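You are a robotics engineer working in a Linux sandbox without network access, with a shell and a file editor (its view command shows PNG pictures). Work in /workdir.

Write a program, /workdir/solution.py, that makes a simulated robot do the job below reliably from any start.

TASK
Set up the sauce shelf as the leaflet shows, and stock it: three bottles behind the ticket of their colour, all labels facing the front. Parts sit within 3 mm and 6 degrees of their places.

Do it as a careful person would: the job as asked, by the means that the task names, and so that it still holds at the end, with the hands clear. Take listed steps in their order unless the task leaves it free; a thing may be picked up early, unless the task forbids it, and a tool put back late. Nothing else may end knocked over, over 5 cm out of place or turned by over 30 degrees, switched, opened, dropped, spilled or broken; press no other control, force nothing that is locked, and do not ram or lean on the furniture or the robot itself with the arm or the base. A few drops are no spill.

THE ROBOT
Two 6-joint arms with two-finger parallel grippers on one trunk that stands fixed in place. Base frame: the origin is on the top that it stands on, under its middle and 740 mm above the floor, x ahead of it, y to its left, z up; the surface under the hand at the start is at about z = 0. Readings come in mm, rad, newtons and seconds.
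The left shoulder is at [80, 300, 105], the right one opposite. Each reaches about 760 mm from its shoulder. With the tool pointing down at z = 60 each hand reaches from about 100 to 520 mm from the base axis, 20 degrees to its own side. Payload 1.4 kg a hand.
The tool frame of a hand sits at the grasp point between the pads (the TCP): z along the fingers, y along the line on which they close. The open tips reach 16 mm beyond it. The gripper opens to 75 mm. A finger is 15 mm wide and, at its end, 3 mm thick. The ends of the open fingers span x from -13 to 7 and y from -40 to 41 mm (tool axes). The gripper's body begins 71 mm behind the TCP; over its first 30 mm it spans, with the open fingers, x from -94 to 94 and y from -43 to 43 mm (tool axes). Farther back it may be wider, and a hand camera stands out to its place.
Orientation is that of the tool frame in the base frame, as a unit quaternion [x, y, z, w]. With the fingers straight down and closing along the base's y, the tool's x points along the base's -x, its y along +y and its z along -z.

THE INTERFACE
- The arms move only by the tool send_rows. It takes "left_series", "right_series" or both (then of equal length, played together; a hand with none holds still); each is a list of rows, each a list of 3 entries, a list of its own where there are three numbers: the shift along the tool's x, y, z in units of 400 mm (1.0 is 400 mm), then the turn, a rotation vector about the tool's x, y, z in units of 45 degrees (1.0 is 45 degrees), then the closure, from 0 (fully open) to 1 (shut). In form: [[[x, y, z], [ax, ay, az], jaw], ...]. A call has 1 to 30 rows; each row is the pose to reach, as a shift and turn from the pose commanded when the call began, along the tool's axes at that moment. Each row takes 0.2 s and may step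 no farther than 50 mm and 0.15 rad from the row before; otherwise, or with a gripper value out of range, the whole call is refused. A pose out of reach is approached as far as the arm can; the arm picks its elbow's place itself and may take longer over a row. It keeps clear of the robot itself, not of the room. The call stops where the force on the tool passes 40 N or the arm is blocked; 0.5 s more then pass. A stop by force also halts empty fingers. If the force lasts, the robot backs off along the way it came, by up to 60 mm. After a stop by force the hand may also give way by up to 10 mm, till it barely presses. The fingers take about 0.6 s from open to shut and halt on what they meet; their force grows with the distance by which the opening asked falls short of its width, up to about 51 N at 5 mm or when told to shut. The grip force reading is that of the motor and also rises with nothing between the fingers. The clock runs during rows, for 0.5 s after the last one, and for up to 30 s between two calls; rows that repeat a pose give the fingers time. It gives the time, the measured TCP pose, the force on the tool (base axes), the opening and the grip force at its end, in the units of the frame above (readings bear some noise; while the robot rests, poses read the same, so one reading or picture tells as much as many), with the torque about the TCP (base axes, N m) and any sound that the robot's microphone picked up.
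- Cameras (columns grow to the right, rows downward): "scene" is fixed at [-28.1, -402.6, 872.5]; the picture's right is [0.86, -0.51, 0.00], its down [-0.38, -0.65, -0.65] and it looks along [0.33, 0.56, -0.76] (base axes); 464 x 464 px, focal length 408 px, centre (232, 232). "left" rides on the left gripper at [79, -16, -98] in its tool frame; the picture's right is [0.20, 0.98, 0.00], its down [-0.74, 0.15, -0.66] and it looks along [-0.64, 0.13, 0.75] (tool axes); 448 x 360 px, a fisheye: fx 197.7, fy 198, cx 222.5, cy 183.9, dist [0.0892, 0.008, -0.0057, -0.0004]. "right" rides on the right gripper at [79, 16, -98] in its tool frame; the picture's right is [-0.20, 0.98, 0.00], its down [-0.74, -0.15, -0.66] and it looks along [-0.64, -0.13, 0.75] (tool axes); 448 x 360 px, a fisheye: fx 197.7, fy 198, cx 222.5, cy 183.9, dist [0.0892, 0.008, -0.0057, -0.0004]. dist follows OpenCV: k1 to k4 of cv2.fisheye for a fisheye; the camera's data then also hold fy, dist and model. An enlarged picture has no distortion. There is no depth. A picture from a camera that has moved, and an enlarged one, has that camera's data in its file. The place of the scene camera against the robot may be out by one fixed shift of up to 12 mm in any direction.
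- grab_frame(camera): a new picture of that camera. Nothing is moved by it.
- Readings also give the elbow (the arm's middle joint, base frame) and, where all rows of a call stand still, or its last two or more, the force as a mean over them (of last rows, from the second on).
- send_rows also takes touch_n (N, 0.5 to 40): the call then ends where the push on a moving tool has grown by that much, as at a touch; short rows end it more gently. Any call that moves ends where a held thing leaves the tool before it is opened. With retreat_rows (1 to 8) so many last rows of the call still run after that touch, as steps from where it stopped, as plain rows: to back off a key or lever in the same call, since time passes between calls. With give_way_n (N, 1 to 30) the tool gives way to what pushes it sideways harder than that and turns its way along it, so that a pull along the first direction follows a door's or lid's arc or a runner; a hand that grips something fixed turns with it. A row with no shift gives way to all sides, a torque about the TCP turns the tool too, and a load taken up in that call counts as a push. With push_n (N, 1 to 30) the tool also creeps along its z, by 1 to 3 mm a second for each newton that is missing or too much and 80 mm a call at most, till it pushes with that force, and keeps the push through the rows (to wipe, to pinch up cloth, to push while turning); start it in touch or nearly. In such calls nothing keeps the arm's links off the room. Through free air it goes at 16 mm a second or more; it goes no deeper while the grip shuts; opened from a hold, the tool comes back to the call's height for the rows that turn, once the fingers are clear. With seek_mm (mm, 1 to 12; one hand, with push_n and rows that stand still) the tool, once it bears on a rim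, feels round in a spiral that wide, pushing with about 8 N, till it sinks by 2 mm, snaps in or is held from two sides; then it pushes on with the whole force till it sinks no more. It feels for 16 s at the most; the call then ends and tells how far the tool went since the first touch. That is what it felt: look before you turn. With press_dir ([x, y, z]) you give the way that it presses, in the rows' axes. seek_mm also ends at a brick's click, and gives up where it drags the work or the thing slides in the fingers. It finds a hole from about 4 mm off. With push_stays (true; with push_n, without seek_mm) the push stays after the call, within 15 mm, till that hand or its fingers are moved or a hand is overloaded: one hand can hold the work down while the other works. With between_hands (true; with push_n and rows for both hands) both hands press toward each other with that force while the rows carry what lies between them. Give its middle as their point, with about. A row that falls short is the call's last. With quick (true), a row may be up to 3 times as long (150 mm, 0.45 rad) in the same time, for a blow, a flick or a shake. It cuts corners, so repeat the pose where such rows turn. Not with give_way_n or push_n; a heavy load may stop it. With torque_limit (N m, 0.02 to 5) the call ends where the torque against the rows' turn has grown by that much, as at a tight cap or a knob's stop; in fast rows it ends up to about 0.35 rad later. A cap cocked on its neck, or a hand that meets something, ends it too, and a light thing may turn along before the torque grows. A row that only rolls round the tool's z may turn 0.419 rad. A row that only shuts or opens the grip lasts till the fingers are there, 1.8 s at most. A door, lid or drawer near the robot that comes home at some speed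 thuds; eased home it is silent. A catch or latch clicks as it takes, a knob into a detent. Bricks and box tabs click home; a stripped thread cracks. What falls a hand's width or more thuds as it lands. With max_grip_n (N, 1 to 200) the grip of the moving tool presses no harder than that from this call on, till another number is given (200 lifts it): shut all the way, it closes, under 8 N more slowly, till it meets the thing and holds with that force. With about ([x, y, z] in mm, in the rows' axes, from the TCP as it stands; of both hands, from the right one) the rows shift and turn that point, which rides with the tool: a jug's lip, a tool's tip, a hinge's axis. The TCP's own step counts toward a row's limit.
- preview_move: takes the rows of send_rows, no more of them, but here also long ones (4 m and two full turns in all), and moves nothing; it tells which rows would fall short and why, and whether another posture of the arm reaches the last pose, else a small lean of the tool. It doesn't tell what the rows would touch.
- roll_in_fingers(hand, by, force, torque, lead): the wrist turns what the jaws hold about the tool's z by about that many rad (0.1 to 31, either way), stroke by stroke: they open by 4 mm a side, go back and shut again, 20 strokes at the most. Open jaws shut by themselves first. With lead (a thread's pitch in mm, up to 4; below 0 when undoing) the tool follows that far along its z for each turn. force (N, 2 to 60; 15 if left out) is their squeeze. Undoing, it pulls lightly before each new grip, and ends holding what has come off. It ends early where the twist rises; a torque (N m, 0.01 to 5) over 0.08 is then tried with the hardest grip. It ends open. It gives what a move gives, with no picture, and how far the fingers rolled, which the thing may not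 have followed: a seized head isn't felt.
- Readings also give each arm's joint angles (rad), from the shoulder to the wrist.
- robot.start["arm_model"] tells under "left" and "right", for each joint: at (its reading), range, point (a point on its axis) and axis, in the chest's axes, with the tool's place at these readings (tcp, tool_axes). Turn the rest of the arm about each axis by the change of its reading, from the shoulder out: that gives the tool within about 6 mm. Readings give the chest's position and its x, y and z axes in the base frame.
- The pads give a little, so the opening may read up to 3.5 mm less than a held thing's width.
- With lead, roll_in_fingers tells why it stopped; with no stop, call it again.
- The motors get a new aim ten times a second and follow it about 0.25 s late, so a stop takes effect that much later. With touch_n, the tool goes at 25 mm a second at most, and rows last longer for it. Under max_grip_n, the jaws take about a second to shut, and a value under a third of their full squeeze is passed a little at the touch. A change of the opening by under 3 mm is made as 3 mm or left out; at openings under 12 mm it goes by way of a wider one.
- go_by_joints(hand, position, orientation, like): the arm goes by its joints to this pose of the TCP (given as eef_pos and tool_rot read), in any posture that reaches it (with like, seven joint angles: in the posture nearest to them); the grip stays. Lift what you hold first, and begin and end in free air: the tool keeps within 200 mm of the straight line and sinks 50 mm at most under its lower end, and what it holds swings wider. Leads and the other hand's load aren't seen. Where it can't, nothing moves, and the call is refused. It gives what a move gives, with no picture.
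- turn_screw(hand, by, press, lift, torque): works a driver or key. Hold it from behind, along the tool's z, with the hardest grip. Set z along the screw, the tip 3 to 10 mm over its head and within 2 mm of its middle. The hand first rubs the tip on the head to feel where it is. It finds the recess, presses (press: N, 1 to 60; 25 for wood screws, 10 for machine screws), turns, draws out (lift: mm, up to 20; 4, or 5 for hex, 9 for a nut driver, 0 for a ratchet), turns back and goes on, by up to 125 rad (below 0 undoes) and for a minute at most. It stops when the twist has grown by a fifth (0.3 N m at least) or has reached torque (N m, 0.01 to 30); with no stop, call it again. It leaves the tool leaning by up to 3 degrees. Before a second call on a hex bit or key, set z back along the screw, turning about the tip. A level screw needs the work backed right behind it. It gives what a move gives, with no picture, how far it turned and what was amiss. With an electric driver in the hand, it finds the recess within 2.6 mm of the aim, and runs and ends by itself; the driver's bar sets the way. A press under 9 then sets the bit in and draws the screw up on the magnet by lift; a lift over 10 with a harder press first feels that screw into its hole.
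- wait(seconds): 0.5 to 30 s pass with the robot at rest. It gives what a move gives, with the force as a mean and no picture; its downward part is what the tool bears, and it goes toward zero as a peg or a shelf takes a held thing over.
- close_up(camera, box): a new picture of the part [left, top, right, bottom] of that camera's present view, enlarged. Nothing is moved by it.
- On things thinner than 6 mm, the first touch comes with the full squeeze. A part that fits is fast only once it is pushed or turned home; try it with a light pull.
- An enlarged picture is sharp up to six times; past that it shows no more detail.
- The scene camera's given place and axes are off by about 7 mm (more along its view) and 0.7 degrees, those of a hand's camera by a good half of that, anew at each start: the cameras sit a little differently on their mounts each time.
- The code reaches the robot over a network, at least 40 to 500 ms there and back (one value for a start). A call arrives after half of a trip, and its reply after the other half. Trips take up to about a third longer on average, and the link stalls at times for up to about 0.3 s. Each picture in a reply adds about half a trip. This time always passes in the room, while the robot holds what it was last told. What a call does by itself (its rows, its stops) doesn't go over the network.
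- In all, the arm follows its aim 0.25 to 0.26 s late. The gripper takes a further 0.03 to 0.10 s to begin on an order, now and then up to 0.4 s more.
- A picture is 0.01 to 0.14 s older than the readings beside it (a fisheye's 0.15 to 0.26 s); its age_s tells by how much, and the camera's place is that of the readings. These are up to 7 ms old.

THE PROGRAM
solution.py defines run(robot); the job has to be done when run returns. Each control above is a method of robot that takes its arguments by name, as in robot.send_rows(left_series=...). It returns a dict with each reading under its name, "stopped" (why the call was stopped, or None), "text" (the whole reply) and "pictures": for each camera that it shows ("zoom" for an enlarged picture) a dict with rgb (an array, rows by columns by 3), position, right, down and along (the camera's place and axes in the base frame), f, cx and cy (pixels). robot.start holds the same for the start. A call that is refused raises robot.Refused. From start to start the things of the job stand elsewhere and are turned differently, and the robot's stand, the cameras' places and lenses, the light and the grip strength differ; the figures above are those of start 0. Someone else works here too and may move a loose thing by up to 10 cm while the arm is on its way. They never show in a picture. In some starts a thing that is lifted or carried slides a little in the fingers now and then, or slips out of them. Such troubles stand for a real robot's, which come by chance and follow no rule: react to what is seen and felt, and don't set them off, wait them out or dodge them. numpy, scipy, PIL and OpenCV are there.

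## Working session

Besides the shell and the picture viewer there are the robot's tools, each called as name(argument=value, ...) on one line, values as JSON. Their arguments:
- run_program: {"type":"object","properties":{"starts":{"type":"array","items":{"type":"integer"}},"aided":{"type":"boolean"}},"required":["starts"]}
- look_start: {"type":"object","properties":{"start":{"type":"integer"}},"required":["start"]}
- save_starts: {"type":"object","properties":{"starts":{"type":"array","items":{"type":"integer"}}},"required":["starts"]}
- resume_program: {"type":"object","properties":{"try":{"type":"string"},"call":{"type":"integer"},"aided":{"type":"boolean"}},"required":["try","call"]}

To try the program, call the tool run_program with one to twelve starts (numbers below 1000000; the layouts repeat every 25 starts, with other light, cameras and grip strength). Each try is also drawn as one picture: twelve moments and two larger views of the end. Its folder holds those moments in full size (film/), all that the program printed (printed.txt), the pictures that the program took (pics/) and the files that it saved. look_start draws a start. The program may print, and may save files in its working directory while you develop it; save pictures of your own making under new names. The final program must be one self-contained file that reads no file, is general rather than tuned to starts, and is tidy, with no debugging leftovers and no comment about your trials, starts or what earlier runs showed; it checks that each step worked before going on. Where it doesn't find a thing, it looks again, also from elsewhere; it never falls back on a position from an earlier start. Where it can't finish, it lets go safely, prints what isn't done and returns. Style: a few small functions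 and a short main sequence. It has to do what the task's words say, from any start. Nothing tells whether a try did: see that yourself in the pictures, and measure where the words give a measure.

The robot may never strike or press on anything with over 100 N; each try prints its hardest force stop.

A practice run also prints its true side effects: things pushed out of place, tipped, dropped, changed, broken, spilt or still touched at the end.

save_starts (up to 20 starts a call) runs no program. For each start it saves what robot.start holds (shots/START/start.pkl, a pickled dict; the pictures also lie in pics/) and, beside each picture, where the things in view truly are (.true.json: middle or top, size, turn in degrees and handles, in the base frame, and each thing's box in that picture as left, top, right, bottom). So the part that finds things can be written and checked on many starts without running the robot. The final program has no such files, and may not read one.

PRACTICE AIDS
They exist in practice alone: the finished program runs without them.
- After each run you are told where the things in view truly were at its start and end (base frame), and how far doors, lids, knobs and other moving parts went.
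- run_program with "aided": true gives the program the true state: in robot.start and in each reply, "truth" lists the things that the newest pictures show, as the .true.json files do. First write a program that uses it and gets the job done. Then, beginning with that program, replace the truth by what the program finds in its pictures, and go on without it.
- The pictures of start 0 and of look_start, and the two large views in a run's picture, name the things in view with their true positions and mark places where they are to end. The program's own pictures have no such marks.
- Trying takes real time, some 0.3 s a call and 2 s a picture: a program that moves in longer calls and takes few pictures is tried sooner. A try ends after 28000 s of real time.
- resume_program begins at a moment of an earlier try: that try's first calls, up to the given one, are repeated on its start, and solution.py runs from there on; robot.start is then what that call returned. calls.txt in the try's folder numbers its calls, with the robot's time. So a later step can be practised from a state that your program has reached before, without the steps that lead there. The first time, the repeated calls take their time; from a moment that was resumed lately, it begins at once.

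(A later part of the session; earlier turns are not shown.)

```bash
cd /workdir; cat src/job.py
```

```text
from handle import *

Goal = namedtuple("Goal", "name places")


def on_deck(cell, name, x, y, *yaws):
    return Goal(name, [Place(cell.deck, flat(x, y, rad(yaw), DECK_TOP)) for yaw in yaws])


def steps_of(cell):
    """The leaflet's steps; the goals within a step may be reached in any order."""
    yield [on_deck(cell, "divider", x, DIVIDER_Y, -90, 90) for x in DIVIDER_X]
    yield [on_deck(cell, "board", 0, BOARD_Y, 0, 180)]
    yield [Goal("header", [Place(board, flat(0, 0, np.pi * (board.local[0, 0] < 0), BOARD_TOP - POCKET))
                           for board in cell.named("board")])]
    yield [on_deck(cell, "fence", 0, FENCE_Y, 0, 180)]
    yield [on_deck(cell, colour + " ticket", x, TICKET_Y, 0) for colour, x in LANES.items()]
    for y in ROWS_Y:
        yield [on_deck(cell, colour + " bottle", x, y, 0) for colour, x in LANES.items()]


def fills(thing, goal, mm=20.0, degrees=180.0):
    return thing.shape.name == goal.name and any(
        thing.parent is place.parent and not moved(place.local, thing.on_parent, mm, degrees) for place in goal.places)


def sits_well(thing, goal):
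    """Whether a thing fills a goal; one that has been set there again and again may sit less exactly."""
    leeway = max(1, thing.placings, 2 * thing.done)
    return thing.checked and fills(thing, goal, leeway * (4.5 if is_round(thing.shape) else 2.8), leeway * 5.0)


def unfilled(cell, goals):
    return [goal for goal in goals if not any(sits_well(thing, goal) for thing in cell.things)]


def loads_of(cell):
    return [arm.held for arm in cell.arms.values() if arm.held]


def candidates(cell, goal):
    """The things that could fill a goal: one in a hand, else one nearly there, else one that is on its way."""
    things = cell.named(goal.name)
    if loads_of(cell):
        return [t for t in things if t in loads_of(cell)]
    spare = [t for t in things if not t.done and (t.parent is not cell.deck or kind(t) != "divider")]
    return [t for t in things if fills(t, goal)] or [t for t in spare if t.relays or t.parent is cell.deck] or spare


def find_label(cell, bottle):
    """Looks at a bottle from one side after another until its label has been read."""
    point = middle_of(bottle)
    for angle in rad([0, 70, -70, 130, -130, 180]):
        arm, side = nearest_arm(cell, point - [0, 80, 0]), turn(2, angle)[:, 0]

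        def liking(Q, rays):
            return rays @ side - 3 * abs(rays[:, 2] + 0.6) + 2 * in_sight(cell, point, point - 200 * rays, bottle)

        if not bottle.labelled and look_from(cell, arm, point, 200, liking):
            glance(cell, arm, bottle)


def pushes_on(cell, arm, board):
    """Yields ways to turn the rack by a near corner: their ease, the rack's pose afterwards and the path of the tool."""
    rack, pivot = cell.rack, pose((0, 205, 0))
    for side in (-1, 1):
        swing = rack.T @ pivot @ pose(R=turn(2, -side * rad(np.linspace(-5, 10.5, 7)))) @ inv(pivot)
        with supposed_at(rack, swing[-1]):
            ease, room = ease_of_taking(cell, arm, board), Room(cell, arm, 0, skip=[rack])
        for roll in rad(np.arange(0, 360, 30)):
            tools = swing @ pose((109 * side, -113, 20), turn(1, side * rad(45)) @ turn(2, roll) @ DOWN) @ pose(-16 * UP)
            yield ease * min(*reach_ease(arm, tools, False), *ramp(room(arm.ik(tools)[0]), 0, 12)), swing[-1], tools


def turn_rack(cell, board):
    """Turns the rack a little with the fingertips, once, if the board in it can hardly be taken as it stands."""
    rack, arm = cell.rack, nearest_arm(cell, middle_of(board))
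    if rack.placings or ease_of_taking(cell, arm, board) > 0.45:
        return
    ease, after, tools = max(pushes_on(cell, arm, board), key=lambda push: push[0])
    if ease:
        arm.opening = 0.0
        travel(cell, arm, arm.ik(tools[0])[0])
        with contextlib.suppress(Setback):
            for T in [*tools[1:], tools[-1]]:
                urge(cell, arm, [arm.T, *straight(arm.T, T)])
        rack.put(None, after, on_bench(10, 4))
        rack.placings += 1
        glide(cell, arm, tools[2])
        find_again(cell, rack)


def choose(cell, goals, luck):
    """The thing to move next and its legs. A load that can't go on goes back."""
    options = []
    if goals[0].name.endswith("bottle") and not loads_of(cell):
        search_bottles(cell, [])
    for goal in goals:
        for thing in candidates(cell, goal):
            if is_round(thing.shape) and not isinstance(thing.parent, Arm):
                find_label(cell, thing)
            if thing.shape is BOARD and thing.parent is cell.rack:
                turn_rack(cell, thing)
            options.append((thing, plan(cell, thing, goal.places, thing.relays < 3, luck)))
    if not any(legs for _, legs in options):
        options = [(thing, plan(cell, thing, [thing.home], False)) for thing in loads_of(cell)]
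    options = [(thing, legs) for thing, legs in options if legs]
    if not options:
        for thing in loads_of(cell):  # Its slide may have been misjudged, so that is measured anew.
            thing.put(thing.parent, inv(thing.parent.grasp.tool), in_tool_axes(thing, SLIDE))
        raise Setback(f"no way was found to bring the {goals[0].name} to its place")
    return max(options, key=lambda option: worth(option[1]) + option[0].relays)


def find_dropped(cell, arm, thing):
    """Looks for a thing that has left the fingers or its place."""
    arm.held = None
    if is_round(thing.shape):
        x, y, _ = at(inv(cell.deck.T), thing.T[:3, 3])
        thing.put(cell.deck, flat(x, y, 0, DECK_TOP), spread((8, 12, 0.5), (0.1, 0.1, 1)))
        thing.labelled = False
        if max(abs(x), abs(y)) > 110 or not look_at(cell, arm, thing):
            thing.put(None, flat(*thing.T[:2, 3], 0), on_bench(20, 1))
            find_again(cell, thing)
        return
    thing.put(*thing.home, SEATED)
    if not look_at(cell, arm, thing):
        cell.remove(thing)


def back_off(cell, arm):
    """Takes a hand up and out of whatever it has met."""
    if not arm.held:
        grip(cell, arm, np.clip(arm.gap + 12, arm.opening, 75))
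    if room_of(cell, arm)(arm.q[None])[0] < 6:
        heights = [h for h in (45, 30, 15) if arm.ik(raised(arm.T, h))[1] > 0]
        glide(cell, arm, raised(arm.T, max(heights, default=5)), mm=8.0)


def recover(cell, trouble):
    """Gets the arms clear after a setback, and finds out where things are now."""
    print("Setback:", trouble)
    for arm in sorted(cell.arms.values(), key=lambda arm: arm.held is not None):
        with contextlib.suppress(Setback):
            back_off(cell, arm)
            if arm.held and not holding(arm):
                find_dropped(cell, arm, arm.held)
            if not arm.held or isinstance(trouble, Missing):
                park(cell, arm)
    if isinstance(trouble, Missing):
        with contextlib.suppress(Setback):
            find_again(cell, trouble.thing)


def persist(cell, action, tries):
    """Does something; after a setback it gets clear and tries again. The action is told how often it has failed."""
    for setbacks in range(tries):
        try:
            return action(setbacks)
        except Setback as trouble:
            recover(cell, trouble)
            if setbacks == tries - 1:
                raise


def check(cell, thing):
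    """Looks again at a thing that has been set down, but is not known to sit well."""
    arm, verdicts = nearest_arm(cell, middle_of(thing)), []
    while len(verdicts) < 3 and not any(verdicts):
        verdicts.append(look_at(cell, arm, thing))
    thing.checked = True
    if not any(verdicts) and verdicts.count(False) > 1:
        find_dropped(cell, arm, thing)


def advance(cell, goals, setbacks):
    """Moves one thing to its goal, or toward it."""
    for thing in [t for t in cell.things for goal in unfilled(cell, goals) if fills(t, goal) and not loads_of(cell)]:
        check(cell, thing)
    if unfilled(cell, goals):
        thing, legs = choose(cell, unfilled(cell, goals), min(0.2 * setbacks, 0.6))
        try:
            move(cell, thing, legs)
        except Setback:
            thing.setbacks += thing in loads_of(cell)
            raise
        thing.setbacks = 0
        thing.relays += len(legs) > 1 or legs[0].put.place is thing.home
        thing.placings += any(fills(thing, goal) for goal in goals)


def set_up(cell):
    """Takes the leaflet's steps in their order, each until it is seen to be done."""
    for goals in steps_of(cell):
        for _ in range(10 * len(goals)):
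            persist(cell, lambda setbacks: advance(cell, goals, setbacks), 7)
        if unfilled(cell, goals):
            raise Setback(f"the {unfilled(cell, goals)[0].name} does not stay in its place")
        for thing in [t for t in cell.things for goal in goals if fills(t, goal) and not t.done]:
            thing.done = True
            if not is_round(thing.shape):
                thing.put(thing.parent, thing.local, SEATED * (1, 1, 1, thing.shape is BOARD, 1, 1))


def leans(cell, board, header):
    """Looks at the board from the side, till both deck and header are seen; tells whether it leans in its slots."""
    point, axes = at(cell.deck.T, (0, BOARD_Y, 135)), cell.deck.T[:3, :3]
    for arm in 2 * sorted(cell.arms.values(), key=lambda arm: norm(point - BASE[arm.side])):
        if look_from(cell, arm, point, 300, lambda Q, rays: abs(rays @ axes) @ (3, -3, 0)):
            view_block(cell, arm, cell.deck)
            picture = cell.zoom(arm.side, np.vstack([corners_of(cell.deck), corners_of(header)]))
            if cell.locate(picture, cell.deck, count=30):
                board.doubt(LEANING)
                if cell.locate(picture, board, whole=True) and cell.locate(picture, header):
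                    break
    return abs(at(inv(cell.deck.T), middle_of(header))[1] - BOARD_Y) > 1.8


def straighten(cell, setbacks):
    """Sets the board upright by its header, if it has come to lean."""
    (board,), (header,) = cell.named("board"), cell.named("header")
    for _ in range(3):
        if not leans(cell, board, header):
            return
        holds = [h for arm in cell.arms.values() for h in holds_at(cell, header, place_of(header), arm, GRASPS["header"], False)]
        hold = max(holds, key=lambda hold: hold.ease * cell.rng.uniform(0.6 ** setbacks, 1))
        if not hold.ease:
            raise Setback("the header is out of reach")
        park(cell, cell.other(hold.arm))
        go_and_see(cell, header, hold)
        close_on(cell, header, hold)
        lean = at(inv(cell.deck.T), hold.arm.T[:3, 3])[1] - BOARD_Y
        settle(cell, hold.arm, pose(-lean * cell.deck.T[:3, 1]) @ hold.arm.T, [(0, 0, 0)])
        board.put(cell.deck, board.local, SEATED)
        open_and_leave(cell, header, hold)


def review(cell):
    """Looks the shelf over from two sides."""
    point = at(cell.deck.T, (0, 0, 100))
    for angle in (-0.6, 0.6):
        arm, ahead = nearest_arm(cell, point), cell.deck.T[:3, :3] @ turn(2, angle)[:, 1]
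        if look_from(cell, arm, point, 280, lambda Q, rays: 2 * rays @ ahead - rays[:, 2]) and view_block(cell, arm, cell.deck):
            picture = cell.zoom(arm.side, np.vstack([corners_of(thing) for thing in cell.family(cell.deck)]))
            for thing in cell.family(cell.deck)[1:]:
                glance(cell, arm, thing, picture)


def lay_down(cell, arm):
    """Puts a load back; failing that, lowers it as far as there is room and lets go."""
    with contextlib.suppress(Setback):
        for leg in plan(cell, arm.held, [arm.held.home], False):
            put_down(cell, leg.put)
    if arm.held:
        Q, margin = arm.ik(np.array([raised(arm.T, height) for height in range(0, -300, -5)]))
        follow(cell, arm, Q[:max(1, np.argmin((margin > 0) & (room_of(cell, arm)(Q) > -3)))], 8.0)
        cell.remove(arm.held)
        arm.held = None
        grip(cell, arm, arm.gap + 12)
        back_off(cell, arm)


def stand_down(cell):
    """Ends with both hands empty and clear, and tells what is not done."""
    for arm in sorted(cell.arms.values(), key=lambda arm: arm.held is None):
        with contextlib.suppress(Setback):
            if arm.held:
                lay_down(cell, arm)
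            park(cell, arm)
    left = [goal.name for goals in steps_of(cell) for goal in unfilled(cell, goals)]
    print("Not in place: " + ", ".join(left) if left else "The shelf is set up and stocked.")


def run(robot):
    cell = Cell(robot)
    try:
        for arm in cell.arms.values():
            rise(cell, arm)
        persist(cell, lambda setbacks: survey(cell), 3)
        set_up(cell)
        review(cell)
        set_up(cell)
        persist(cell, lambda setbacks: straighten(cell, setbacks), 3)
    except Setback as trouble:
        print("Given up:", trouble)
    stand_down(cell)
```

```bash
cd /workdir; cat src/handle.py
```

```text
from plan import *

CLOSING = spread((0.5, 2.0, 0.5), (2.0, 0.5, 2.0))
SLIDE = spread((5.0, 0.2, 5.0), (0.3, 4.0, 0.3))
SHOVED = np.diag(spread((6, 6, 0), (0, 0, 2.5)))
UNSEATED = np.diag(spread((0.5, 0.5, 4.0), (2.0, 2.0, 0.2)))
LEANING = np.diag(spread(0, (2.0, 0, 0)))
RUBBING = [(9 * np.sin(a), 2.5 * np.sin(4 * a)) for a in np.linspace(0, 2 * np.pi, 23)]
BESIDE = sorted(itertools.product((0, 2.5, -2.5, 5, -5), (0, 0.8, -0.8, 1.6, -1.6)), key=lambda p: np.hypot(p[0], 3.3 * p[1]))


class Missing(Setback):
    """A thing, or the block that it sits on, is not seen where it was."""

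    def __init__(self, thing):
        while isinstance(thing.parent, Frame):
            thing = thing.parent
        super().__init__(f"the {thing.shape.name} is not where it was")
        self.thing = thing


def in_tool_axes(thing, sigma):
    """A doubt about a held thing that is given in the axes of the tool."""
    return adjoint(inv(thing.on_parent)) * sigma


def slack_of(thing):
    """How a thing may have shifted unseen."""
    if isinstance(thing.parent, Arm):
        return in_tool_axes(thing, SLIDE)
    if is_round(thing.shape) or not thing.parent:
        return SHOVED
    return LEANING if thing.shape is BOARD and thing.done else UNSEATED


def glance(cell, arm, thing, picture=None):
    """Locates a thing in an enlarged picture; tells whether it was found."""
    picture = picture or cell.zoom(arm.side, corners_of(thing))
    found = cell.locate(picture, thing, slack=slack_of(thing), count=14)
    if found and is_round(thing.shape):
        read_label(cell, picture, thing)
    return found


def view_block(cell, arm, block):
    """Locates a thing with all that sits on it in a whole picture."""
    return cell.locate(cell.snap(arm.side), block, whole=True, slack=slack_of(block))


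def look_at(cell, arm, thing):
    """Looks at a thing aslant from above; tells whether it is there, or None if that can't be seen."""
    point, across = middle_of(thing), thing.T[:3, 1]

    def liking(Q, rays):
        return abs(rays @ across) - rays[:, 2] + in_sight(cell, point, point - 200 * rays, thing)

    if not look_from(cell, arm, point, 240, liking):
        return None
    if thing.parent:
        view_block(cell, arm, thing.parent.parent or thing.parent)
    return glance(cell, arm, thing)


def moved(before, now, mm, degrees):
    off = untwist(inv(before) @ now)
    return norm(off[:3]) > mm or norm(off[3:]) > rad(degrees)


def holding(arm):
    """Whether the fingers stand as far apart as the grasp asks; on a cap they may rest on the shoulder at first."""
    width = arm.grasp.width
    return max(width - 4.5, 1.2) < arm.gap < width + (6.0 if width > 30 else 2.5)


def go_and_see(cell, thing, hold):
    """Takes the open hand to just outside a thing, and makes sure of where that is."""
    arm, planned = hold.arm, thing.T
    arm.opening = opening_for(thing, hold.grasp, False)
    travel(cell, arm, arm.ik(planned @ hold.outside)[0])
    sure = isinstance(thing.parent, Arm) or thing.parent and view_block(cell, arm, thing.parent)
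    if not glance(cell, arm, thing) and not sure:
        if not look_at(cell, arm, thing):
            raise Missing(thing)
        travel(cell, arm, arm.ik(planned @ hold.outside)[0])
    if moved(planned, thing.T, 14, 12):
        raise Setback(f"the {thing.shape.name} has moved")


def close_on(cell, thing, hold):
    arm, tool = hold.arm, thing.T @ hold.grasp.tool
    glide(cell, arm, thing.T @ hold.outside, tool, mm=10.0)
    settle(cell, arm, tool, within=2.0, tries=2)
    arm.grasp = hold.grasp
    grip(cell, arm, 0)
    if not holding(arm):
        grip(cell, arm, opening_for(thing, hold.grasp, False))
        glide(cell, arm, thing.T @ hold.outside)
        raise Setback(f"the fingers did not close well on the {thing.shape.name}")


def pick_up(cell, thing, hold):
    """Takes hold of a thing; returns where it was."""
    go_and_see(cell, thing, hold)
    close_on(cell, thing, hold)
    arm, start = hold.arm, thing.T
    if not isinstance(thing.parent, Arm):
        thing.home = place_of(thing)
    arm.held = thing
    thing.move_onto(arm)
    # The pads centre the thing between them and lay it flat.
    thing.doubt(in_tool_axes(thing, CLOSING))
    centred = twist(untwist(thing.local @ hold.grasp.tool) * [1, 0, 1, 0, 1, 0]) @ inv(hold.grasp.tool)
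    cell.belief.pin(arm, thing, centred, (adjoint(centred) / spread(0.4, 0.5)[:, None])[1::2])
    return start


def lift_out(cell, arm, start, hold):
    """Draws the load out of its place; if it jams, it is set back."""
    thing = arm.held
    steps = start @ hold.way[::-1] @ inv(thing.on_parent)
    for T in steps[1:-1]:
        glide(cell, arm, T, mm=7.0)
        if T[2, 3] - arm.T[2, 3] > 5:
            nudge(cell, arm, T)
        if T[2, 3] - arm.T[2, 3] > 5:
            glide(cell, arm, steps[0], mm=7.0)
            let_go(cell, hold)
            raise Setback(f"the {thing.shape.name} jams")
    glide(cell, arm, steps[-1])


def tool_for(arm, hold, height, beside=(0, 0)):
    """The tool's pose that has its load so high over its place, leaning as on its way."""
    foot = pose(feet_of(arm.held).mean(0))
    steps = inv(foot) @ hold.way[::-1] @ foot
    lean = np.interp(height, steps[:, 2, 3], np.arcsin(steps[:, 2, 1]))
    return pose_of(hold.place) @ foot @ pose((*beside, height), turn(0, lean)) @ inv(foot) @ inv(arm.held.on_parent)


def feet_off(thing, place):
    """How far the thing's feet are from where they belong, in the axes of the place."""
    return carry(inv(pose_of(place)) @ thing.T, feet_of(thing)) - feet_of(thing)


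def look_at_feet(cell, hold, *eyes):
    """Locates the load and what it goes onto in one picture from each of these arms."""
    thing, parent, feet = hold.arm.held, hold.place.parent, feet_of(hold.arm.held)
    around = feet.mean(0) + [(x, y, z) for x in (-55, 55) for y in (-35, 35) for z in (0, -15)]
    points = np.vstack([feet, feet + (0, 0, 118 if is_round(thing.shape) else 45), around])
    for arm in eyes:
        picture = cell.zoom(arm.side, np.vstack([carry(T, points) for T in (thing.T, pose_of(hold.place))]))
        cell.locate(picture, parent, whole=True, slack=slack_of(parent) if parent.parent and arm.held else None, count=12)
        glance(cell, arm, thing, picture)


def watch(cell, arm, hold):
    """Takes the free arm to where its camera sees the face of the other's load; tells whether it got there."""
    thing, parent = hold.arm.held, hold.place.parent
    point, across = at(thing.T, 3 * UP), thing.T[:3, 1]

    def liking(Q, rays):
        return 3 * abs(rays @ across) + 2 * in_sight(cell, point, point - 200 * rays, thing)

    return look_from(cell, arm, point, 220, liking) and view_block(cell, arm, parent.parent or parent)


def urge(cell, arm, poses):
    """Shifts the command as these poses go; the soft joints turn what is left of it into a light push."""
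    Q = arm.ik(np.array(poses))[0]
    play(cell, arm, arm.command + Q[1:] - Q[0])


def lower(cell, arm, hold, start, end):
    urge(cell, arm, [tool_for(arm, hold, height) for height in np.linspace(start, end, 3 + int(abs(start - end) / 3))])


def sinks_in(cell, arm, hold, depth):
    """Presses a load lightly on its place, and rubs it to and fro if it bears on the rim; tells whether it has entered."""
    lower(cell, arm, hold, feet_off(arm.held, hold.place)[:, 2].max(), depth - 9)
    if feet_off(arm.held, hold.place)[:, 2].max() > depth - 4.5:
        urge(cell, arm, [tool_for(arm, hold, depth, beside) for beside in RUBBING])
    return feet_off(arm.held, hold.place)[:, 2].max() < depth - 4.5


def bottoms_out(cell, arm, hold):
    """Tells whether the header bears on its place; if it has gone down beside the board, it gives to a light push."""
    lower(cell, arm, hold, -2.0, -12.0)
    below = tool_for(arm, hold, 0)[2, 3] - arm.T[2, 3]
    lower(cell, arm, hold, -12.0, -2.0)
    return below < 6.5


def insert(cell, arm, hold):
    """Lowers a plate into its slots, or the header onto the board; if it bears on the rim, it is tried again."""
    thing, depth, trim, eyes = arm.held, depth_at(arm.held, hold.place), 0.0, [arm]
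    hover, top = depth + 2.5, depth + min(14, hold.way[0, 2, 3] - depth + 2)
    clear = [step for step in hold.way if at(step, feet_of(thing).mean(0))[2] > feet_of(thing)[0, 2] + depth]
    glide(cell, arm, *pose_of(hold.place) @ np.array(clear) @ inv(thing.on_parent), mm=10.0)
    for attempt, beside in enumerate(BESIDE[:1] * 4 + BESIDE):
        if attempt == 2 * (thing.shape is not HEADER) and watch(cell, cell.other(arm), hold):
            eyes.append(cell.other(arm))
            look_at_feet(cell, hold, *eyes)
        for again in range(3):
            trim = swoop(cell, arm, tool_for(arm, hold, top, beside), tool_for(arm, hold, hover, beside), trim)
            if not again and (attempt < 5 or attempt % 4 == 0):
                look_at_feet(cell, hold, *eyes)
            if (abs(feet_off(thing, hold.place) - (*beside, hover)) < (1.2, 0.6, 2.2)).all():
                break
        if sinks_in(cell, arm, hold, depth):
            lower(cell, arm, hold, depth - 9, -2.0)
            borne = thing.shape is not HEADER or bottoms_out(cell, arm, hold)
            look_at_feet(cell, hold, *eyes)
            if borne and (abs(feet_off(thing, hold.place)) < (4, 3, 0.45 * depth)).all():
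                return park(cell, cell.other(arm))
            glide(cell, arm, *(tool_for(arm, hold, height) for height in (depth - 7, hover + 4)), mm=7.0)
    raise Setback(f"the {thing.shape.name} did not go in")


def enter_lane(cell, arm, hold):
    """Takes a bottle down past the rims of its lane; if it lands on one, it is raised and aimed farther back."""
    thing = arm.held
    for back in (0, 1.5, 3):
        over, low = pose_of(hold.place) @ pose((0, back, 0)) @ hold.way[1:3] @ inv(thing.on_parent)
        glide(cell, arm, over, mm=10.0)
        settle(cell, arm, over, carry(thing.on_parent, feet_of(thing)), within=1.5)
        glide(cell, arm, over @ twist(0.6 * untwist(inv(over) @ low)), mm=8.0)
        if feet_off(thing, hold.place)[:, 2].mean() < 35.5:
            return glide(cell, arm, *pose_of(hold.place) @ hold.way[2:-1] @ inv(thing.on_parent), mm=10.0)
        look_at_feet(cell, hold, arm)
    raise Setback(f"the {thing.shape.name} did not get into its lane")


def aim(cell, arm, hold):
    """Brings a bottle in its lane to just over its place."""
    trim = 0.0
    for attempt in range(5):
        beside = (0, 0 if attempt else hold.way[-2, 1, 3])
        trim = swoop(cell, arm, tool_for(arm, hold, 9, beside), tool_for(arm, hold, 4, beside), trim)
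        if attempt < 2:
            look_at_feet(cell, hold, arm)
        if (abs(feet_off(arm.held, hold.place).mean(0) - (0, 0, 4)) < (1.3, 1.0, 3)).all():
            return


def stand(cell, arm, hold):
    """Lowers a bottle until it stands."""
    thing = arm.held
    if hold.place.parent:
        enter_lane(cell, arm, hold)
        aim(cell, arm, hold)
    else:
        glide(cell, arm, tool_for(arm, hold, 14), mm=10.0)
    lower(cell, arm, hold, min(feet_off(thing, hold.place)[:, 2].mean(), 15), -4.0 if hold.place.parent else -7.0)
    if feet_off(thing, hold.place)[:, 2].mean() > 9:
        raise Setback(f"the {thing.shape.name} did not come down")


def bring_over(cell, hold):
    """Carries the load to where its way into a place starts, and looks at it there."""
    arm, thing, parent = hold.arm, hold.arm.held, hold.place.parent
    planned, before = pose_of(hold.place), thing.on_parent
    travel(cell, arm, arm.ik(planned @ hold.way[0] @ inv(before))[0])
    if parent and not view_block(cell, arm, parent):
        if view_block(cell, arm, parent.parent or parent) is False and not thing.setbacks:
            raise Missing(parent)
    glance(cell, arm, thing)
    if not holding(arm) or moved(before, thing.on_parent, 14, 10) or moved(planned, pose_of(hold.place), 14, 6):
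        raise Setback(f"the {thing.shape.name} or its place has shifted")


def open_and_leave(cell, thing, hold):
    arm = hold.arm
    outside = arm.T @ inv(hold.grasp.tool) @ hold.outside
    arm.held = None
    play(cell, arm, [arm.read])
    grip(cell, arm, opening_for(thing, hold.grasp, True))
    glide(cell, arm, outside, mm=10.0)


def let_go(cell, hold):
    """Leaves the load in its place and looks at how it sits."""
    arm, thing, place = hold.arm, hold.arm.held, hold.place
    if is_round(thing.shape):
        local = inv(place.parent.T) @ thing.T if place.parent else thing.T
        thing.put(place.parent, flat(*local[:2, 3], yaw_of(local), place.local[2, 3]), spread((1.5, 1.5, 0.5), (0.1, 0.1, 1.5)))
    else:
        thing.put(*place, spread((0.5, 0.5, 0.3), (2.0, 0.2, 0.3)))
    open_and_leave(cell, thing, hold)
    if place.parent:
        cell.locate(cell.snap(arm.side), place.parent)
    thing.checked = glance(cell, arm, thing) and kind(thing) not in ("board", "header")


def put_down(cell, hold):
    """Sets the load in its place."""
    bring_over(cell, hold)
    (stand if is_round(hold.arm.held.shape) else insert)(cell, hold.arm, hold)
    let_go(cell, hold)


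def move(cell, thing, legs):
    """Carries out the first of the legs; if it ends in the air, the other hand takes the thing over."""
    pick, put = legs[0]
    park(cell, cell.other(pick.arm))
    if not pick.arm.held:
        lift_out(cell, pick.arm, pick_up(cell, thing, pick), pick)
    if len(legs) > 1 and kind(thing) not in ("bottle", "ticket"):
        bring_over(cell, put)
        pick_up(cell, thing, legs[1].pick)
        open_and_leave(cell, thing, put)
        park(cell, put.arm)
    else:
        put_down(cell, put)
```

```bash
cd /workdir; cat src/survey.py
```

```text
from motion import *

ALL_YAWS = rad(np.arange(0, 360, 5))


def fixed(*boxes):
    return np.eye(4), np.array(boxes)


def corners_of(thing):
    return carry(thing.T, outline(thing.shape))


def middle_of(thing):
    return at(thing.T, thing.shape.boxes[0, :3])


def nearest_arm(cell, point):
    """The nearest arm whose hand is empty."""
    return min(cell.arms.values(), key=lambda arm: (arm.held is not None, norm(point - BASE[arm.side])))


def taken_by(cell, margin, but=None):
    """A test of which points of the bench lie near the robot, the leaflet or a known thing."""
    solids = [(t.T, t.shape.boxes) for t in cell.things if t.parent is None and t is not but] + [cell.bounds["leaflet"]]

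    def taken(points):
        near = [distances(points + [0, 0, 10], *solid) < margin for solid in solids]
        return np.any(near + [norm(points - base) < 80 for base in BASE.values()] + [points[:, 0] < 70], 0)
    return taken


def sweep(cell):
    """Pans both raised arms over the bench; returns the pictures."""
    pictures = []
    for arm in (cell.arms["right"], cell.arms["left"]):
        follow(cell, cell.other(arm), [PARKED[cell.other(arm).side]])
        for share in (-0.9, -0.2, 0.4, 1.0):
            follow(cell, arm, [PARKED[arm.side] * [share, 1, 1, 1, 1, 1]])
            pictures.append(cell.snap(arm.side))
            if arm.side == "left" and share in (-0.9, 1.0):
                pictures.append(cell.snap("scene"))
    return pictures


def redraw(cell, pictures):
    """Brings the places that pictures were taken from up to date with the belief."""
    for picture in pictures:
        arm = picture.camera.parent
        hand = arm.fk(picture.read + cell.belief.x[arm.offset]) if arm else np.eye(4)
        picture.T = hand @ picture.camera.on_parent


def best_turn(cell, picture, thing, T, turns, sigma):
    """Tries the thing at T in several turns, and takes the one whose edges fit the picture."""
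    shares = []
    for yaw in turns:
        thing.put(None, T @ flat(0, 0, yaw), sigma)
        match = cell.match(picture, thing, whole=True)
        shares.append(match.share * (match.count > 40))
    thing.put(None, T @ flat(0, 0, turns[np.argmax(shares)]), sigma)
    return cell.locate(picture, thing, whole=True)


def find_block(cell, pictures, thing, turns, sigma, middle=(300, 150), span=560, yaws=ALL_YAWS):
    """Finds the deck, the rack or the ticket holder by its colours, and makes sure by a close look."""
    for _, T in likely_places(pictures, cell.spots_of(thing), middle, span, yaws, 6, 3, 90, taken_by(cell, 12, thing)):
        thing.put(None, T, sigma)
        arm = nearest_arm(cell, T[:3, 3])
        for distance in (260, 320):
            if look_from(cell, arm, middle_of(thing), distance):
                pictures.append(cell.snap(arm.side))
                if best_turn(cell, pictures[-1], thing, T, turns, sigma):
                    return
    raise Setback(f"the {thing.shape.name} was not found")


def calibrate(cell, arm, pictures, things):
    """Learns the arm's joint errors and camera mount from views of the deck with the wrist bent each way."""
    for wrist in ((0.0, 0.0), (0.5, 1.2), (-0.5, 1.2), (-0.5, -1.2), (0.5, -1.2), (0.0, 0.0)):
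        if look_from(cell, arm, middle_of(cell.deck), 280, lambda Q, rays: -rays[:, 2] - abs(Q[:, 4:] - wrist).sum(1)):
            pictures.append(cell.snap(arm.side))
            for thing in things:
                cell.locate(pictures[-1], thing, whole=True, count=100)


def find_leaflet(cell, pictures):
    """Finds the leaflet, which tells where the room ends."""
    middle = cell.deck.T[:2, 3] + [200, 0]
    (_, T), = likely_places(pictures, LEAFLET.spots, middle, 200, rad(np.arange(-120, -59, 3)), 6)
    stand = LEAFLET.boxes + [0, -8, 0, 5, 0, 0, 0]
    beside = LEAFLET.boxes + [850, 0, 0, 280, 0, 0, 0]
    cell.bounds["leaflet"] = T, stand
    cell.bounds["next leaflet"] = flat(max(T[0, 3], 530), T[1, 3], -np.pi / 2), beside
    cell.bounds["back wall"] = fixed(box((T[0, 3] + 160, -900, 0), (1400, 1400, 900)))


def find_side_wall(cell, pictures):
    """Finds where the bench ends beyond the rack."""
    least = at(cell.rack.T, (0, IN_RACK["board"], 0))[1] + 160
    points = np.array([[(x, least + y, 0) for y in range(-40, 200, 5)] for x in range(0, 500, 20)])
    views = [sample(p.colours()[BENCH] * p.clear, p.see(points)) > 0.5 for p in pictures if p.name == "left"]
    beyond = 5 * np.percentile(np.cumprod(views, 2).sum(2).max(0), 80) - 50
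    cell.bounds["side wall"] = fixed(box((-600, least + max(beyond, 0), 0), (1400, 1400, 900)))


def away(cell, shape):
    """A thing that is yet to be found."""
    return cell.add(shape, None, flat(0, 0, 0, -900), np.zeros(6))


def find_fixtures(cell, pictures):
    cell.bounds["mast"] = fixed(box((-65, -50, 0), (50, 50, 700), 50))
    cell.bounds["unseen"] = fixed(box((170, -900, 0), (900, 900, 130)), box((60, -200, 0), (200, 220, 130)))
    cell.bounds["leaflet"] = fixed(box((500, -900, 0), (900, 900, 260)))
    cell.deck, cell.rack, cell.holder = (away(cell, shape) for shape in (DECK, RACK, HOLDER))
    for y in IN_RACK["divider"]:
        cell.add(DIVIDER, cell.rack, flat(0, y, 0, RACK_TOP), SEATED)
    for shape, z in ((FENCE, RACK_TOP), (HEADER, 5.0), (BOARD, RACK_TOP)):
        cell.add(shape, cell.rack, flat(0, IN_RACK[shape.name], 0, z), SEATED)
    for x in IN_HOLDER:
        cell.add(ANY_TICKET, cell.holder, flat(x, 0, 0, HOLDER_TOP), SEATED)
    (_, T), = likely_places(pictures, cell.spots_of(cell.rack), (300, 200), 560, ALL_YAWS, 8)
    cell.rack.put(None, T, on_bench(15, 4))
    cell.bounds["side wall"] = fixed(box((-600, at(T, (0, IN_RACK["board"], 0))[1] + 165, 0), (1400, 1400, 900)))
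    cell.bounds["rack"] = T, np.array([box((-110, 95, 0), (110, 125, 185))])
    find_block(cell, pictures, cell.deck, rad([0, 90, 180, 270]), spread((15, 15, 0), (0, 0, 4)))
    find_leaflet(cell, pictures)
    calibrate(cell, cell.arms["left"], pictures, [cell.deck])
    redraw(cell, pictures)
    find_block(cell, pictures, cell.rack, [0.0, np.pi], on_bench(10, 3))
    del cell.bounds["rack"]
    calibrate(cell, cell.arms["right"], pictures, [cell.deck, cell.rack])
    cell.locate(cell.snap("scene"), cell.deck)
    redraw(cell, pictures)
    find_leaflet(cell, pictures)
    find_side_wall(cell, pictures)
    find_block(cell, pictures, cell.holder, [0.0], on_bench(6, 3))


def inspect(cell, picture, thing, whole=False, share=0.6):
    """Locates a thing in an enlarged part of the picture, which is returned if the thing is there."""
    zoom = cell.zoom(picture.name, np.vstack([corners_of(t) for t in (cell.family(thing) if whole else [thing])]))
    if not cell.locate(zoom, thing, whole, share=share):
        return None
    if is_round(thing.shape):
        read_label(cell, zoom, thing)
    picture.T = zoom.T
    return zoom


def colour_at(picture, thing, points):
    """Whether a thing is green, yellow or black at these points."""
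    r, g, b = np.median(sample(picture.balanced(), picture.see(carry(thing.T, points))), 0) + 0.07
    return "yellow" if b < 0.67 * min(r, g) else "green" if r < 0.76 * g else "black"


def read_tickets(cell, pictures):
    """Finds out each ticket's colour, and turns its frame so that the print is on its front."""
    arm, across = nearest_arm(cell, middle_of(cell.holder)), cell.holder.T[:3, 1]
    band, face = TICKETS["green"].spots[:, :3], np.array(spots(0, 1, (-18, -10, -4, 6, 18), [0], (6, 14, 20)))[:, :3]
    for side in np.array([1, 1, -1, 1]) * np.sign(across[0]):
        if not look_from(cell, arm, middle_of(cell.holder), 240, lambda Q, rays: 2 * side * rays @ across):
            continue
        pictures.append(cell.snap(arm.side))
        zoom, tickets = inspect(cell, pictures[-1], cell.holder, whole=True), cell.named("ticket")
        names = [colour_at(zoom, ticket, band) for ticket in tickets] if zoom else []
        if set(names) == set(TICKETS):
            for ticket, name in zip(tickets, names):
                colours = sample(zoom.balanced(), zoom.see(carry(ticket.T, face)))
                printed = np.ptp(np.percentile(np.log(colours[:, 2] / colours[:, 1].clip(0.02) + 0.1), (15, 85))) > 0.5
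                turned = printed == (at(inv(ticket.T), zoom.T[:3, 3])[1] > 0)
                ticket.shape = TICKETS[name]
                ticket.put(cell.holder, ticket.local @ flat(0, 0, np.pi * turned), SEATED)
            return
    raise Setback("the tickets could not be told apart")


def in_sight(cell, point, eyes, thing):
    """From which of the eyes the other things leave a point of a thing in view."""
    others = [t for t in cell.things if t is not thing and norm(t.T[:2, 3] - point[:2]) < 260]
    return ~np.any([behind(eyes, point, t.T, t.shape.boxes, 5.0) for t in others] + [eyes[:, 2] < 0], 0)


def confirm_bottle(cell, picture, bottle):
    """Keeps a bottle that may be there if a close look shows its cap, else forgets it."""
    zoom = inspect(cell, picture, bottle, share=0.68)
    twice = any(norm(other.T[:2, 3] - bottle.T[:2, 3]) < 48 for other in cell.named("bottle") if other is not bottle)
    if zoom and not twice:
        bottle.shape = BOTTLES[colour_at(zoom, bottle, np.outer(np.arange(94, 112, 2), UP))]
    else:
        cell.remove(bottle)


def well_seen(cell, picture, bottle):
    around = {t: inv(bottle.T) @ t.T for t in cell.things}
    C = inv(picture.T) @ bottle.T
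    return norm(at(C, (0, 0, 110))) < 300 and len(edges_in_view(picture, [bottle], C, around)) > 56


def overlook(cell, pictures, aims):
    for aim in aims:
        arm = nearest_arm(cell, np.r_[aim, 0] - [0, 60, 0])
        if look_from(cell, arm, (*aim, 100), 230):
            pictures.append(cell.snap(arm.side))


def find_bottles(cell, pictures, middle, span):
    """Looks for the bottles that are missing, by their caps."""
    for attempt in range(4):
        redraw(cell, pictures)
        taken, maybe = taken_by(cell, 20), []
        for shape in BOTTLES.values():
            missing = 3 - len(cell.named(shape.name))
            if missing > 0:
                places = likely_places(pictures, shape.spots, middle, span, [0.0], 3, missing + attempt // 2, 45, taken)
                maybe += [cell.add(shape, None, T, on_bench(6, 1)) for _, T in places]
        while maybe:
            first, side = max(maybe, key=lambda b: b.T[1, 3]), turn(2, (0, 1, -1, 0.5)[attempt])[:, 0]
            point = at(first.T, (0, 0, 90))
            arm = nearest_arm(cell, point - [0, 80, 0])
            look_from(cell, arm, point, 220, lambda Q, rays: rays @ side - 3 * abs(rays[:, 2] + 0.75))
            pictures.append(cell.snap(arm.side))
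            for bottle in [b for b in maybe if b is first or well_seen(cell, pictures[-1], b)]:
                maybe.remove(bottle)
                confirm_bottle(cell, pictures[-1], bottle)


def search_bottles(cell, pictures):
    """Looks all over the bench beside the deck, if any bottles are missing."""
    if len(cell.named("bottle")) < 3 * len(BOTTLES):
        y = cell.deck.T[1, 3]
        overlook(cell, pictures, [(300, y - 180), (330, y - 330), (480, y - 280)])
        find_bottles(cell, pictures, (380, y - 150), 420)


def find_again(cell, thing):
    """Looks round where a thing stood on the bench and is no more."""
    was, pictures = thing.T, []
    overlook(cell, pictures, was[:2, 3] + [(0, 0), (40, 70), (40, -70)])
    if is_round(thing.shape):
        cell.remove(thing)
        return find_bottles(cell, pictures, was[:2, 3], 180)
    try:
        find_block(cell, pictures, thing, [0.0], on_bench(8, 3), was[:2, 3], 160, yaw_of(was) + rad(np.arange(-45, 46, 3)))
    except Setback:
        thing.put(None, was, on_bench(4, 2))
        raise


def map_clutter(cell, pictures):
    """Marks what else stands on the bench, in place of the cover over all that was unseen."""
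    xs, ys = np.arange(90, 700, 15.0), np.arange(-600, 780, 15.0)
    points, views, bare = np.array(list(itertools.product(xs, ys, [0.0]))), 0.0, 0.0
    for picture in pictures:
        eye, uv = picture.T[:3, 3], picture.see(points)
        seen = picture.shows(uv) * ramp(eye[2] / norm(eye - points), 0.35, 0.9)
        for thing in cell.things:
            seen[seen > 0] *= ~behind(points[seen > 0], eye, thing.T, thing.shape.boxes, 8.0)
        r, g, b = np.moveaxis(np.log(sample(picture.balanced(), uv) + 0.02), -1, 0)
        views, bare = views + seen, bare + seen * (abs(r - g + 0.28) < 0.2) * (abs(b - g + 0.195) < 0.155)
    clutter = np.where(views > 0.5, (bare < 0.45 * views) & ~taken_by(cell, 22)(points), ~taken_by(cell, 90)(points))
    clutter = cv2.morphologyEx(np.uint8(clutter.reshape(len(xs), -1)), cv2.MORPH_OPEN, np.ones((3, 3)))
    runs = [(x, np.flatnonzero(np.diff(np.r_[0, row, 0])).reshape(-1, 2)) for x, row in zip(xs, clutter)]
    cell.bounds["unseen"] = fixed(box((800, 0, 0), (810, 10, 10)),
                                  *(box((x - 10, ys[a] - 10, 0), (x + 10, ys[b - 1] + 10, 110)) for x, ends in runs for a, b in ends))


def survey(cell):
    """Finds all that the job needs, and learns how the arms truly stand."""
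    cell.things, pictures = [], sweep(cell)
    find_fixtures(cell, pictures)
    read_tickets(cell, pictures)
    for _ in range(3):
        search_bottles(cell, pictures)
    redraw(cell, pictures)
    map_clutter(cell, pictures)
```

```bash
cd /workdir; cat src/body.py src/belief.py
```

```text
from sight import *

PLAY = np.array([0.003, 0.003, 0.003, 0.004, 0.004, 0.004])
JITTER = np.array([0.001, 0.0006, 0.0006, 0.0008, 0.0015, 0.001])


def finger_balls():
    """Spheres (x, y from the pad's face, z, radius) that fill one finger."""
    rows = []
    for h in (-14, -7, 0, 8, 17, 28, 40, 52, 62):
        r = np.interp(h, (-16, 0, 40, 55), (1.6, 3, 7, 14))
        far = np.interp(h, (-16, 28, 47, 55), (-4, -45, -70, -93))
        rows += [(x, r, -h, r) for x in np.linspace(8 - r, far + r, max(2, round((8 - far) / max(9, 1.7 * r))))]
    return np.array(rows)


FINGER = finger_balls()
PALM = np.array([(x, y, -82, 15) for x in (-80, -55, -29, -3) for y in (-30, -10, 10, 30)])
NECK = np.array([(-44, 0, -h, 31) for h in (112, 140, 168)])
BRACKET = np.array([(89, 18, -111, 19), (62, 11, -122, 14), (36, 6, -127, 13), (8, 2, -127, 14)])
LINKS = ((0, 1, 6, 40), (1, 2, 6, 38), (2, 3, 2, 36), (3, 4, 2, 37))
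GROUPS = np.cumsum([len(FINGER)] * 2 + [len(PALM), len(NECK), len(BRACKET)] + [n for _, _, n, _ in LINKS[:-1]])


def balls(side, q, gap):
    """Centres and radii of spheres that fill the arm and its gripper."""
    T, points = chain(side, q)
    finger, mirror = FINGER + [0, gap / 2, 0, 0], np.array([1, -1, 1, 1])
    hand = np.vstack([finger, finger * mirror, PALM, NECK, BRACKET * mirror if side == "left" else BRACKET])
    centres, radii = [carry(T, hand[:, :3])], [hand[:, 3]]
    for a, b, count, radius in LINKS:
        share = np.arange(1, count + 1)[:, None] / count
        centres.append(points[..., a, None, :] * (1 - share) + points[..., b, None, :] * share)
        radii.append(np.full(count, radius))
    return np.concatenate(centres, -2), np.concatenate(radii)


def camera_pose(data):
    axes = Rotation.from_matrix(np.array([data["right"], data["down"], data["along"]]).T)
    return pose(data["position"], axes.as_matrix())


class Arm:
    """What is known of one arm: its readings and, from the belief, where it truly is."""

    def __init__(self, belief, side, start):
        self.belief, self.side, self.held, self.grasp = belief, side, None, None
        self.offset, self.play = belief.add(rad([0.6, 0.6, 0.7, 2.8, 2.3, 2.3])), belief.add(PLAY)
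        self.base = belief.add(np.full(3, 3.0))
        # The readings are about right for the TCP straight ahead, whatever the wrist's errors.
        ahead = ik(side, pose(BASE[side] + [340, 0, 120], DOWN))[0]
        self.lever = -DOWN @ jacobian(side, ahead)[:3] * [0, 0, 0, 1, 1, 1]
        self.read = joints_of(side, start[side + "_joint angles"])
        self.command, self.opening = self.read, 75.0
        self.take(start)
        mount = inv(fk(side, self.read)) @ camera_pose(start["pictures"][side])
        self.camera = Frame(belief, self, mount, spread(5, 0.45))

    def take(self, reply):
        read = joints_of(self.side, reply[self.side + "_joint angles"])
        moved = abs(read - self.read).max()
        if moved > 0.0015:
            keep = np.exp(-moved / 0.25)
            self.belief.fade(self.play, keep, np.hypot(PLAY * np.sqrt(1 - keep ** 2), JITTER))
            self.belief.fade(self.offset, 1.0, np.full(6, 0.0008 * np.sqrt(moved)))
        self.read, self.gap = read, reply[self.side + "_finger_gap"]

    @property
    def error(self):
        return self.belief.x[self.offset] + self.belief.x[self.play]

    @property
    def q(self):
        return self.read + self.error

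    @property
    def shift(self):
        return self.belief.x[self.base] + self.lever @ self.belief.x[self.offset]

    @property
    def T(self):
        return self.fk(self.q)

    def fk(self, q):
        return pose(self.shift) @ fk(self.side, q)

    def ik(self, T):
        q, margin = ik(self.side, pose(-self.shift) @ T)
        read = q - self.belief.x[self.offset]
        return q, np.minimum(margin + 0.04, np.minimum(read - LOW, HIGH - read).min(-1))

    def balls(self, q, gap):
        centres, radii = balls(self.side, q, gap)
        return centres + self.shift, radii

    def screws(self):
        S = np.zeros((6, len(self.belief.x)))
        S[:, self.offset] = S[:, self.play] = adjoint(self.T) @ jacobian(self.side, self.q)
        S[:3, self.offset] += self.lever
        S[:3, self.base] = np.eye(3)
        return S


SEATED = spread((0.4, 0.4, 0.2), (1.5, 0.1, 0.3))


def on_bench(mm, degrees):
    return spread((mm, mm, 1.5), (0.15, 0.15, degrees))


class Cell:
    """The work cell as far as it is known, and the cameras that tell about it."""

    def __init__(self, robot):
        self.robot, self.belief, self.rng = robot, Belief(), np.random.default_rng(1)
        self.arms = {side: Arm(self.belief, side, robot.start) for side in BASE}
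        self.cameras = {side: arm.camera for side, arm in self.arms.items()}
        self.cameras["scene"] = Frame(self.belief, None, camera_pose(robot.start["pictures"]["scene"]), spread(10, 0.8))
        for camera in self.cameras.values():
            camera.white = np.full(3, 200.0)
        self.lenses = {name: Picture(robot.start["pictures"][name], camera) for name, camera in self.cameras.items()}
        self.things, self.bounds, self.deck = [], {}, None

    def add(self, shape, parent, local, sigma):
        self.things.append(Frame(self.belief, parent, local, sigma, shape))
        return self.things[-1]

    def take(self, reply):
        for arm in self.arms.values():
            arm.take(reply)
        return reply

    def snap(self, name, box=None):
        reply = self.robot.grab_frame(camera=name) if box is None else self.robot.close_up(camera=name, box=box)
        picture = Picture(reply["pictures"][name if box is None else "zoom"], self.cameras[name])
        picture.name, picture.read = name, self.arms[name].read if name in self.arms else None
        for side, arm in self.arms.items():
            picture.mask(BASE[side] + np.array([[0, 0, 20], [0, 0, 110]]), np.array([60.0, 60.0]))
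            centres, radii = arm.balls(arm.q, arm.gap)
            for i, group in enumerate(np.split(np.arange(len(radii)), GROUPS)):
                if i < 4 if side == name else not arm.held:
                    picture.mask(centres[group], radii[group] + (1.5 if side == name else 10))
        return picture

    def zoom(self, name, points):
        """A picture that is enlarged as far as it can be with these points in it."""
        lens = self.lenses[name]
        uv, size = lens.project(carry(inv(lens.camera.T), points)), np.array(lens.rgb.shape[1::-1])
        low, high = np.clip(uv.min(0) - 12, 0, size - 60), np.clip(uv.max(0) + 12, 60, size)
        side = max(*(high - low), 76)
        corner = np.clip((low + high - side) / 2, 0, size - side).astype(int)
        return self.snap(name, [*corner.tolist(), *(corner + int(side)).tolist()] if side < 300 else None)

    def other(self, arm):
        return next(other for other in self.arms.values() if other is not arm)

    def remove(self, thing):
        self.things = [t for t in self.things if t not in self.family(thing)]

    def named(self, *words):
        return [t for t in self.things if any(word in t.shape.name for word in words)]

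    def family(self, thing):
        """A thing and all that sits on it."""
        return [thing] + [t for child in self.things if child.parent is thing for t in self.family(child)]

    def spots_of(self, thing):
        return np.vstack([np.c_[carry(inv(thing.T) @ t.T, t.shape.spots[:, :3]), t.shape.spots[:, 3:]]
                          for t in self.family(thing)])

    def match(self, picture, thing, whole=False, slack=np.zeros((6, 6))):
        """Looks for a thing, or for it and all on it, near where it is believed to be."""
        C, A = self.belief.between(picture.camera, thing)
        doubt = root(A @ self.belief.P @ A.T + np.diag(spread(0.5, 0.1) ** 2) + slack @ slack.T)
        back = inv(thing.T)
        around = {t: back @ t.T for t in self.things}
        S = self.spots_of(thing)
        S, starts = S[picture.shows(picture.project(carry(C, S[:, :3])))], [(C, doubt)]
        if norm(doubt[:3]).max() > 7:
            starts += [(C, doubt / 2)] + [match_colours(picture, S, C, doubt, self.rng) for _ in range(len(S) > 12)]
        matches = [match_edges(picture, self.family(thing) if whole else [thing], *start, around, self.rng) for start in starts]
        return max(matches, key=lambda match: match.share * match.count ** 0.2)

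    def locate(self, picture, thing, whole=False, slack=None, share=0.6, count=20):
        """Refines the belief by a thing's edges in a new picture; tells whether they fit, or None if too few show to say.

        With slack, a root of a covariance, the thing may have shifted since it was last seen."""
        match = self.match(picture, thing, whole)
        if slack is not None:
            shifted = self.match(picture, thing, whole, slack)
            if shifted.count >= count and shifted.share - match.share > max(0.03, 2.5 / shifted.count):
                match = shifted
        if match.count < count or match.share < share - 0.1 * ramp(match.count, 100, 300):
            return False if match.count > 2.5 * count else None
        if slack is not None:
            thing.doubt(slack * (1.0 if self.belief.surprise(picture.camera, thing, *match[:3]) > 10 else 0.1))
        self.belief.update(picture.camera, thing, match.C, match.H, match.b)
        picture.T = picture.camera.T
        return True
from shapes import *


def spread(mm, degrees):
    return np.r_[np.broadcast_to(mm, 3), rad(np.broadcast_to(degrees, 3))]


class Belief:
    """One Kalman filter for all that is uncertain: joint errors, camera mounts and the things' poses."""

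    def __init__(self):
        self.x, self.P = np.zeros(0), np.zeros((0, 0))

    def add(self, sigma):
        part = slice(len(self.x), len(self.x) + len(sigma))
        self.x, self.P = np.pad(self.x, (0, len(sigma))), np.pad(self.P, (0, len(sigma)))
        self.fade(part, 0.0, sigma)
        return part

    def fade(self, part, keep, sigma):
        """Keeps this share of what is known of a part, and adds new doubt: spreads, or a root of a covariance."""
        sigma = np.diag(sigma) if np.ndim(sigma) == 1 else sigma
        self.x[part] *= keep
        self.P[part] *= keep
        self.P[:, part] *= keep
        self.P[part, part] += sigma @ sigma.T

    def between(self, viewer, thing):
        """The thing's pose in the viewer's frame, and its twist per unit of the state."""
        T = thing.T
        return inv(viewer.T) @ T, adjoint(inv(T)) @ (thing.screws() - viewer.screws())

    def update(self, viewer, thing, C, H, b):
        """Takes in a measurement: information H and gradient b of the pose near C."""
        start = self.x.copy()
        for _ in range(3):
            now, A = self.between(viewer, thing)
            off = untwist(inv(C) @ now) + A @ (start - self.x)
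            gain = self.P @ A.T @ np.linalg.inv(np.eye(6) + H @ A @ self.P @ A.T)
            self.x = start + gain @ (b - H @ off)
        self.P = self.P - gain @ H @ A @ self.P
        self.P = (self.P + self.P.T) / 2

    def surprise(self, viewer, thing, C, H, b):
        """How unlikely such a measurement is, as a chi-square."""
        now, A = self.between(viewer, thing)
        pull = b - H @ untwist(inv(C) @ now)
        return pull @ np.linalg.solve(H + H @ A @ self.P @ A.T @ H + 1e-6 * np.eye(6), pull)

    def pin(self, viewer, thing, C, rows):
        """Takes in that the thing is at C as far as these rows, each over its spread, see its twist."""
        self.update(viewer, thing, C, rows.T @ rows, np.zeros(6))


class Frame:
    """A pose on a parent frame (None is the bench), with a correction kept in the belief."""

    def __init__(self, belief, parent, local, sigma, shape=None):
        self.belief, self.shape, self.part = belief, shape, belief.add(sigma)
        self.parent, self.local = parent, local
        self.labelled, self.checked, self.done, self.home = False, False, False, None
        self.relays = self.placings = self.setbacks = 0

    def put(self, parent, local, sigma):
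        self.parent, self.local = parent, local
        self.belief.fade(self.part, 0.0, sigma)

    def doubt(self, sigma):
        self.belief.fade(self.part, 1.0, sigma)

    def move_onto(self, parent):
        """Lets it ride on another frame from now on."""
        change = np.eye(len(self.belief.x))
        local, change[self.part] = self.belief.between(parent, self)
        self.parent, self.local = parent, local
        self.belief.x[self.part], self.belief.P = 0, change @ self.belief.P @ change.T

    @property
    def on_parent(self):
        return self.local @ twist(self.belief.x[self.part])

    @property
    def T(self):
        return self.parent.T @ self.on_parent if self.parent else self.on_parent

    def screws(self):
        S = self.parent.screws() if self.parent else np.zeros((6, len(self.belief.x)))
        S[:, self.part] = adjoint(self.T)
        S[:3, self.part][:, :3] = (self.parent.T @ self.local if self.parent else self.local)[:3, :3]
        return S
```

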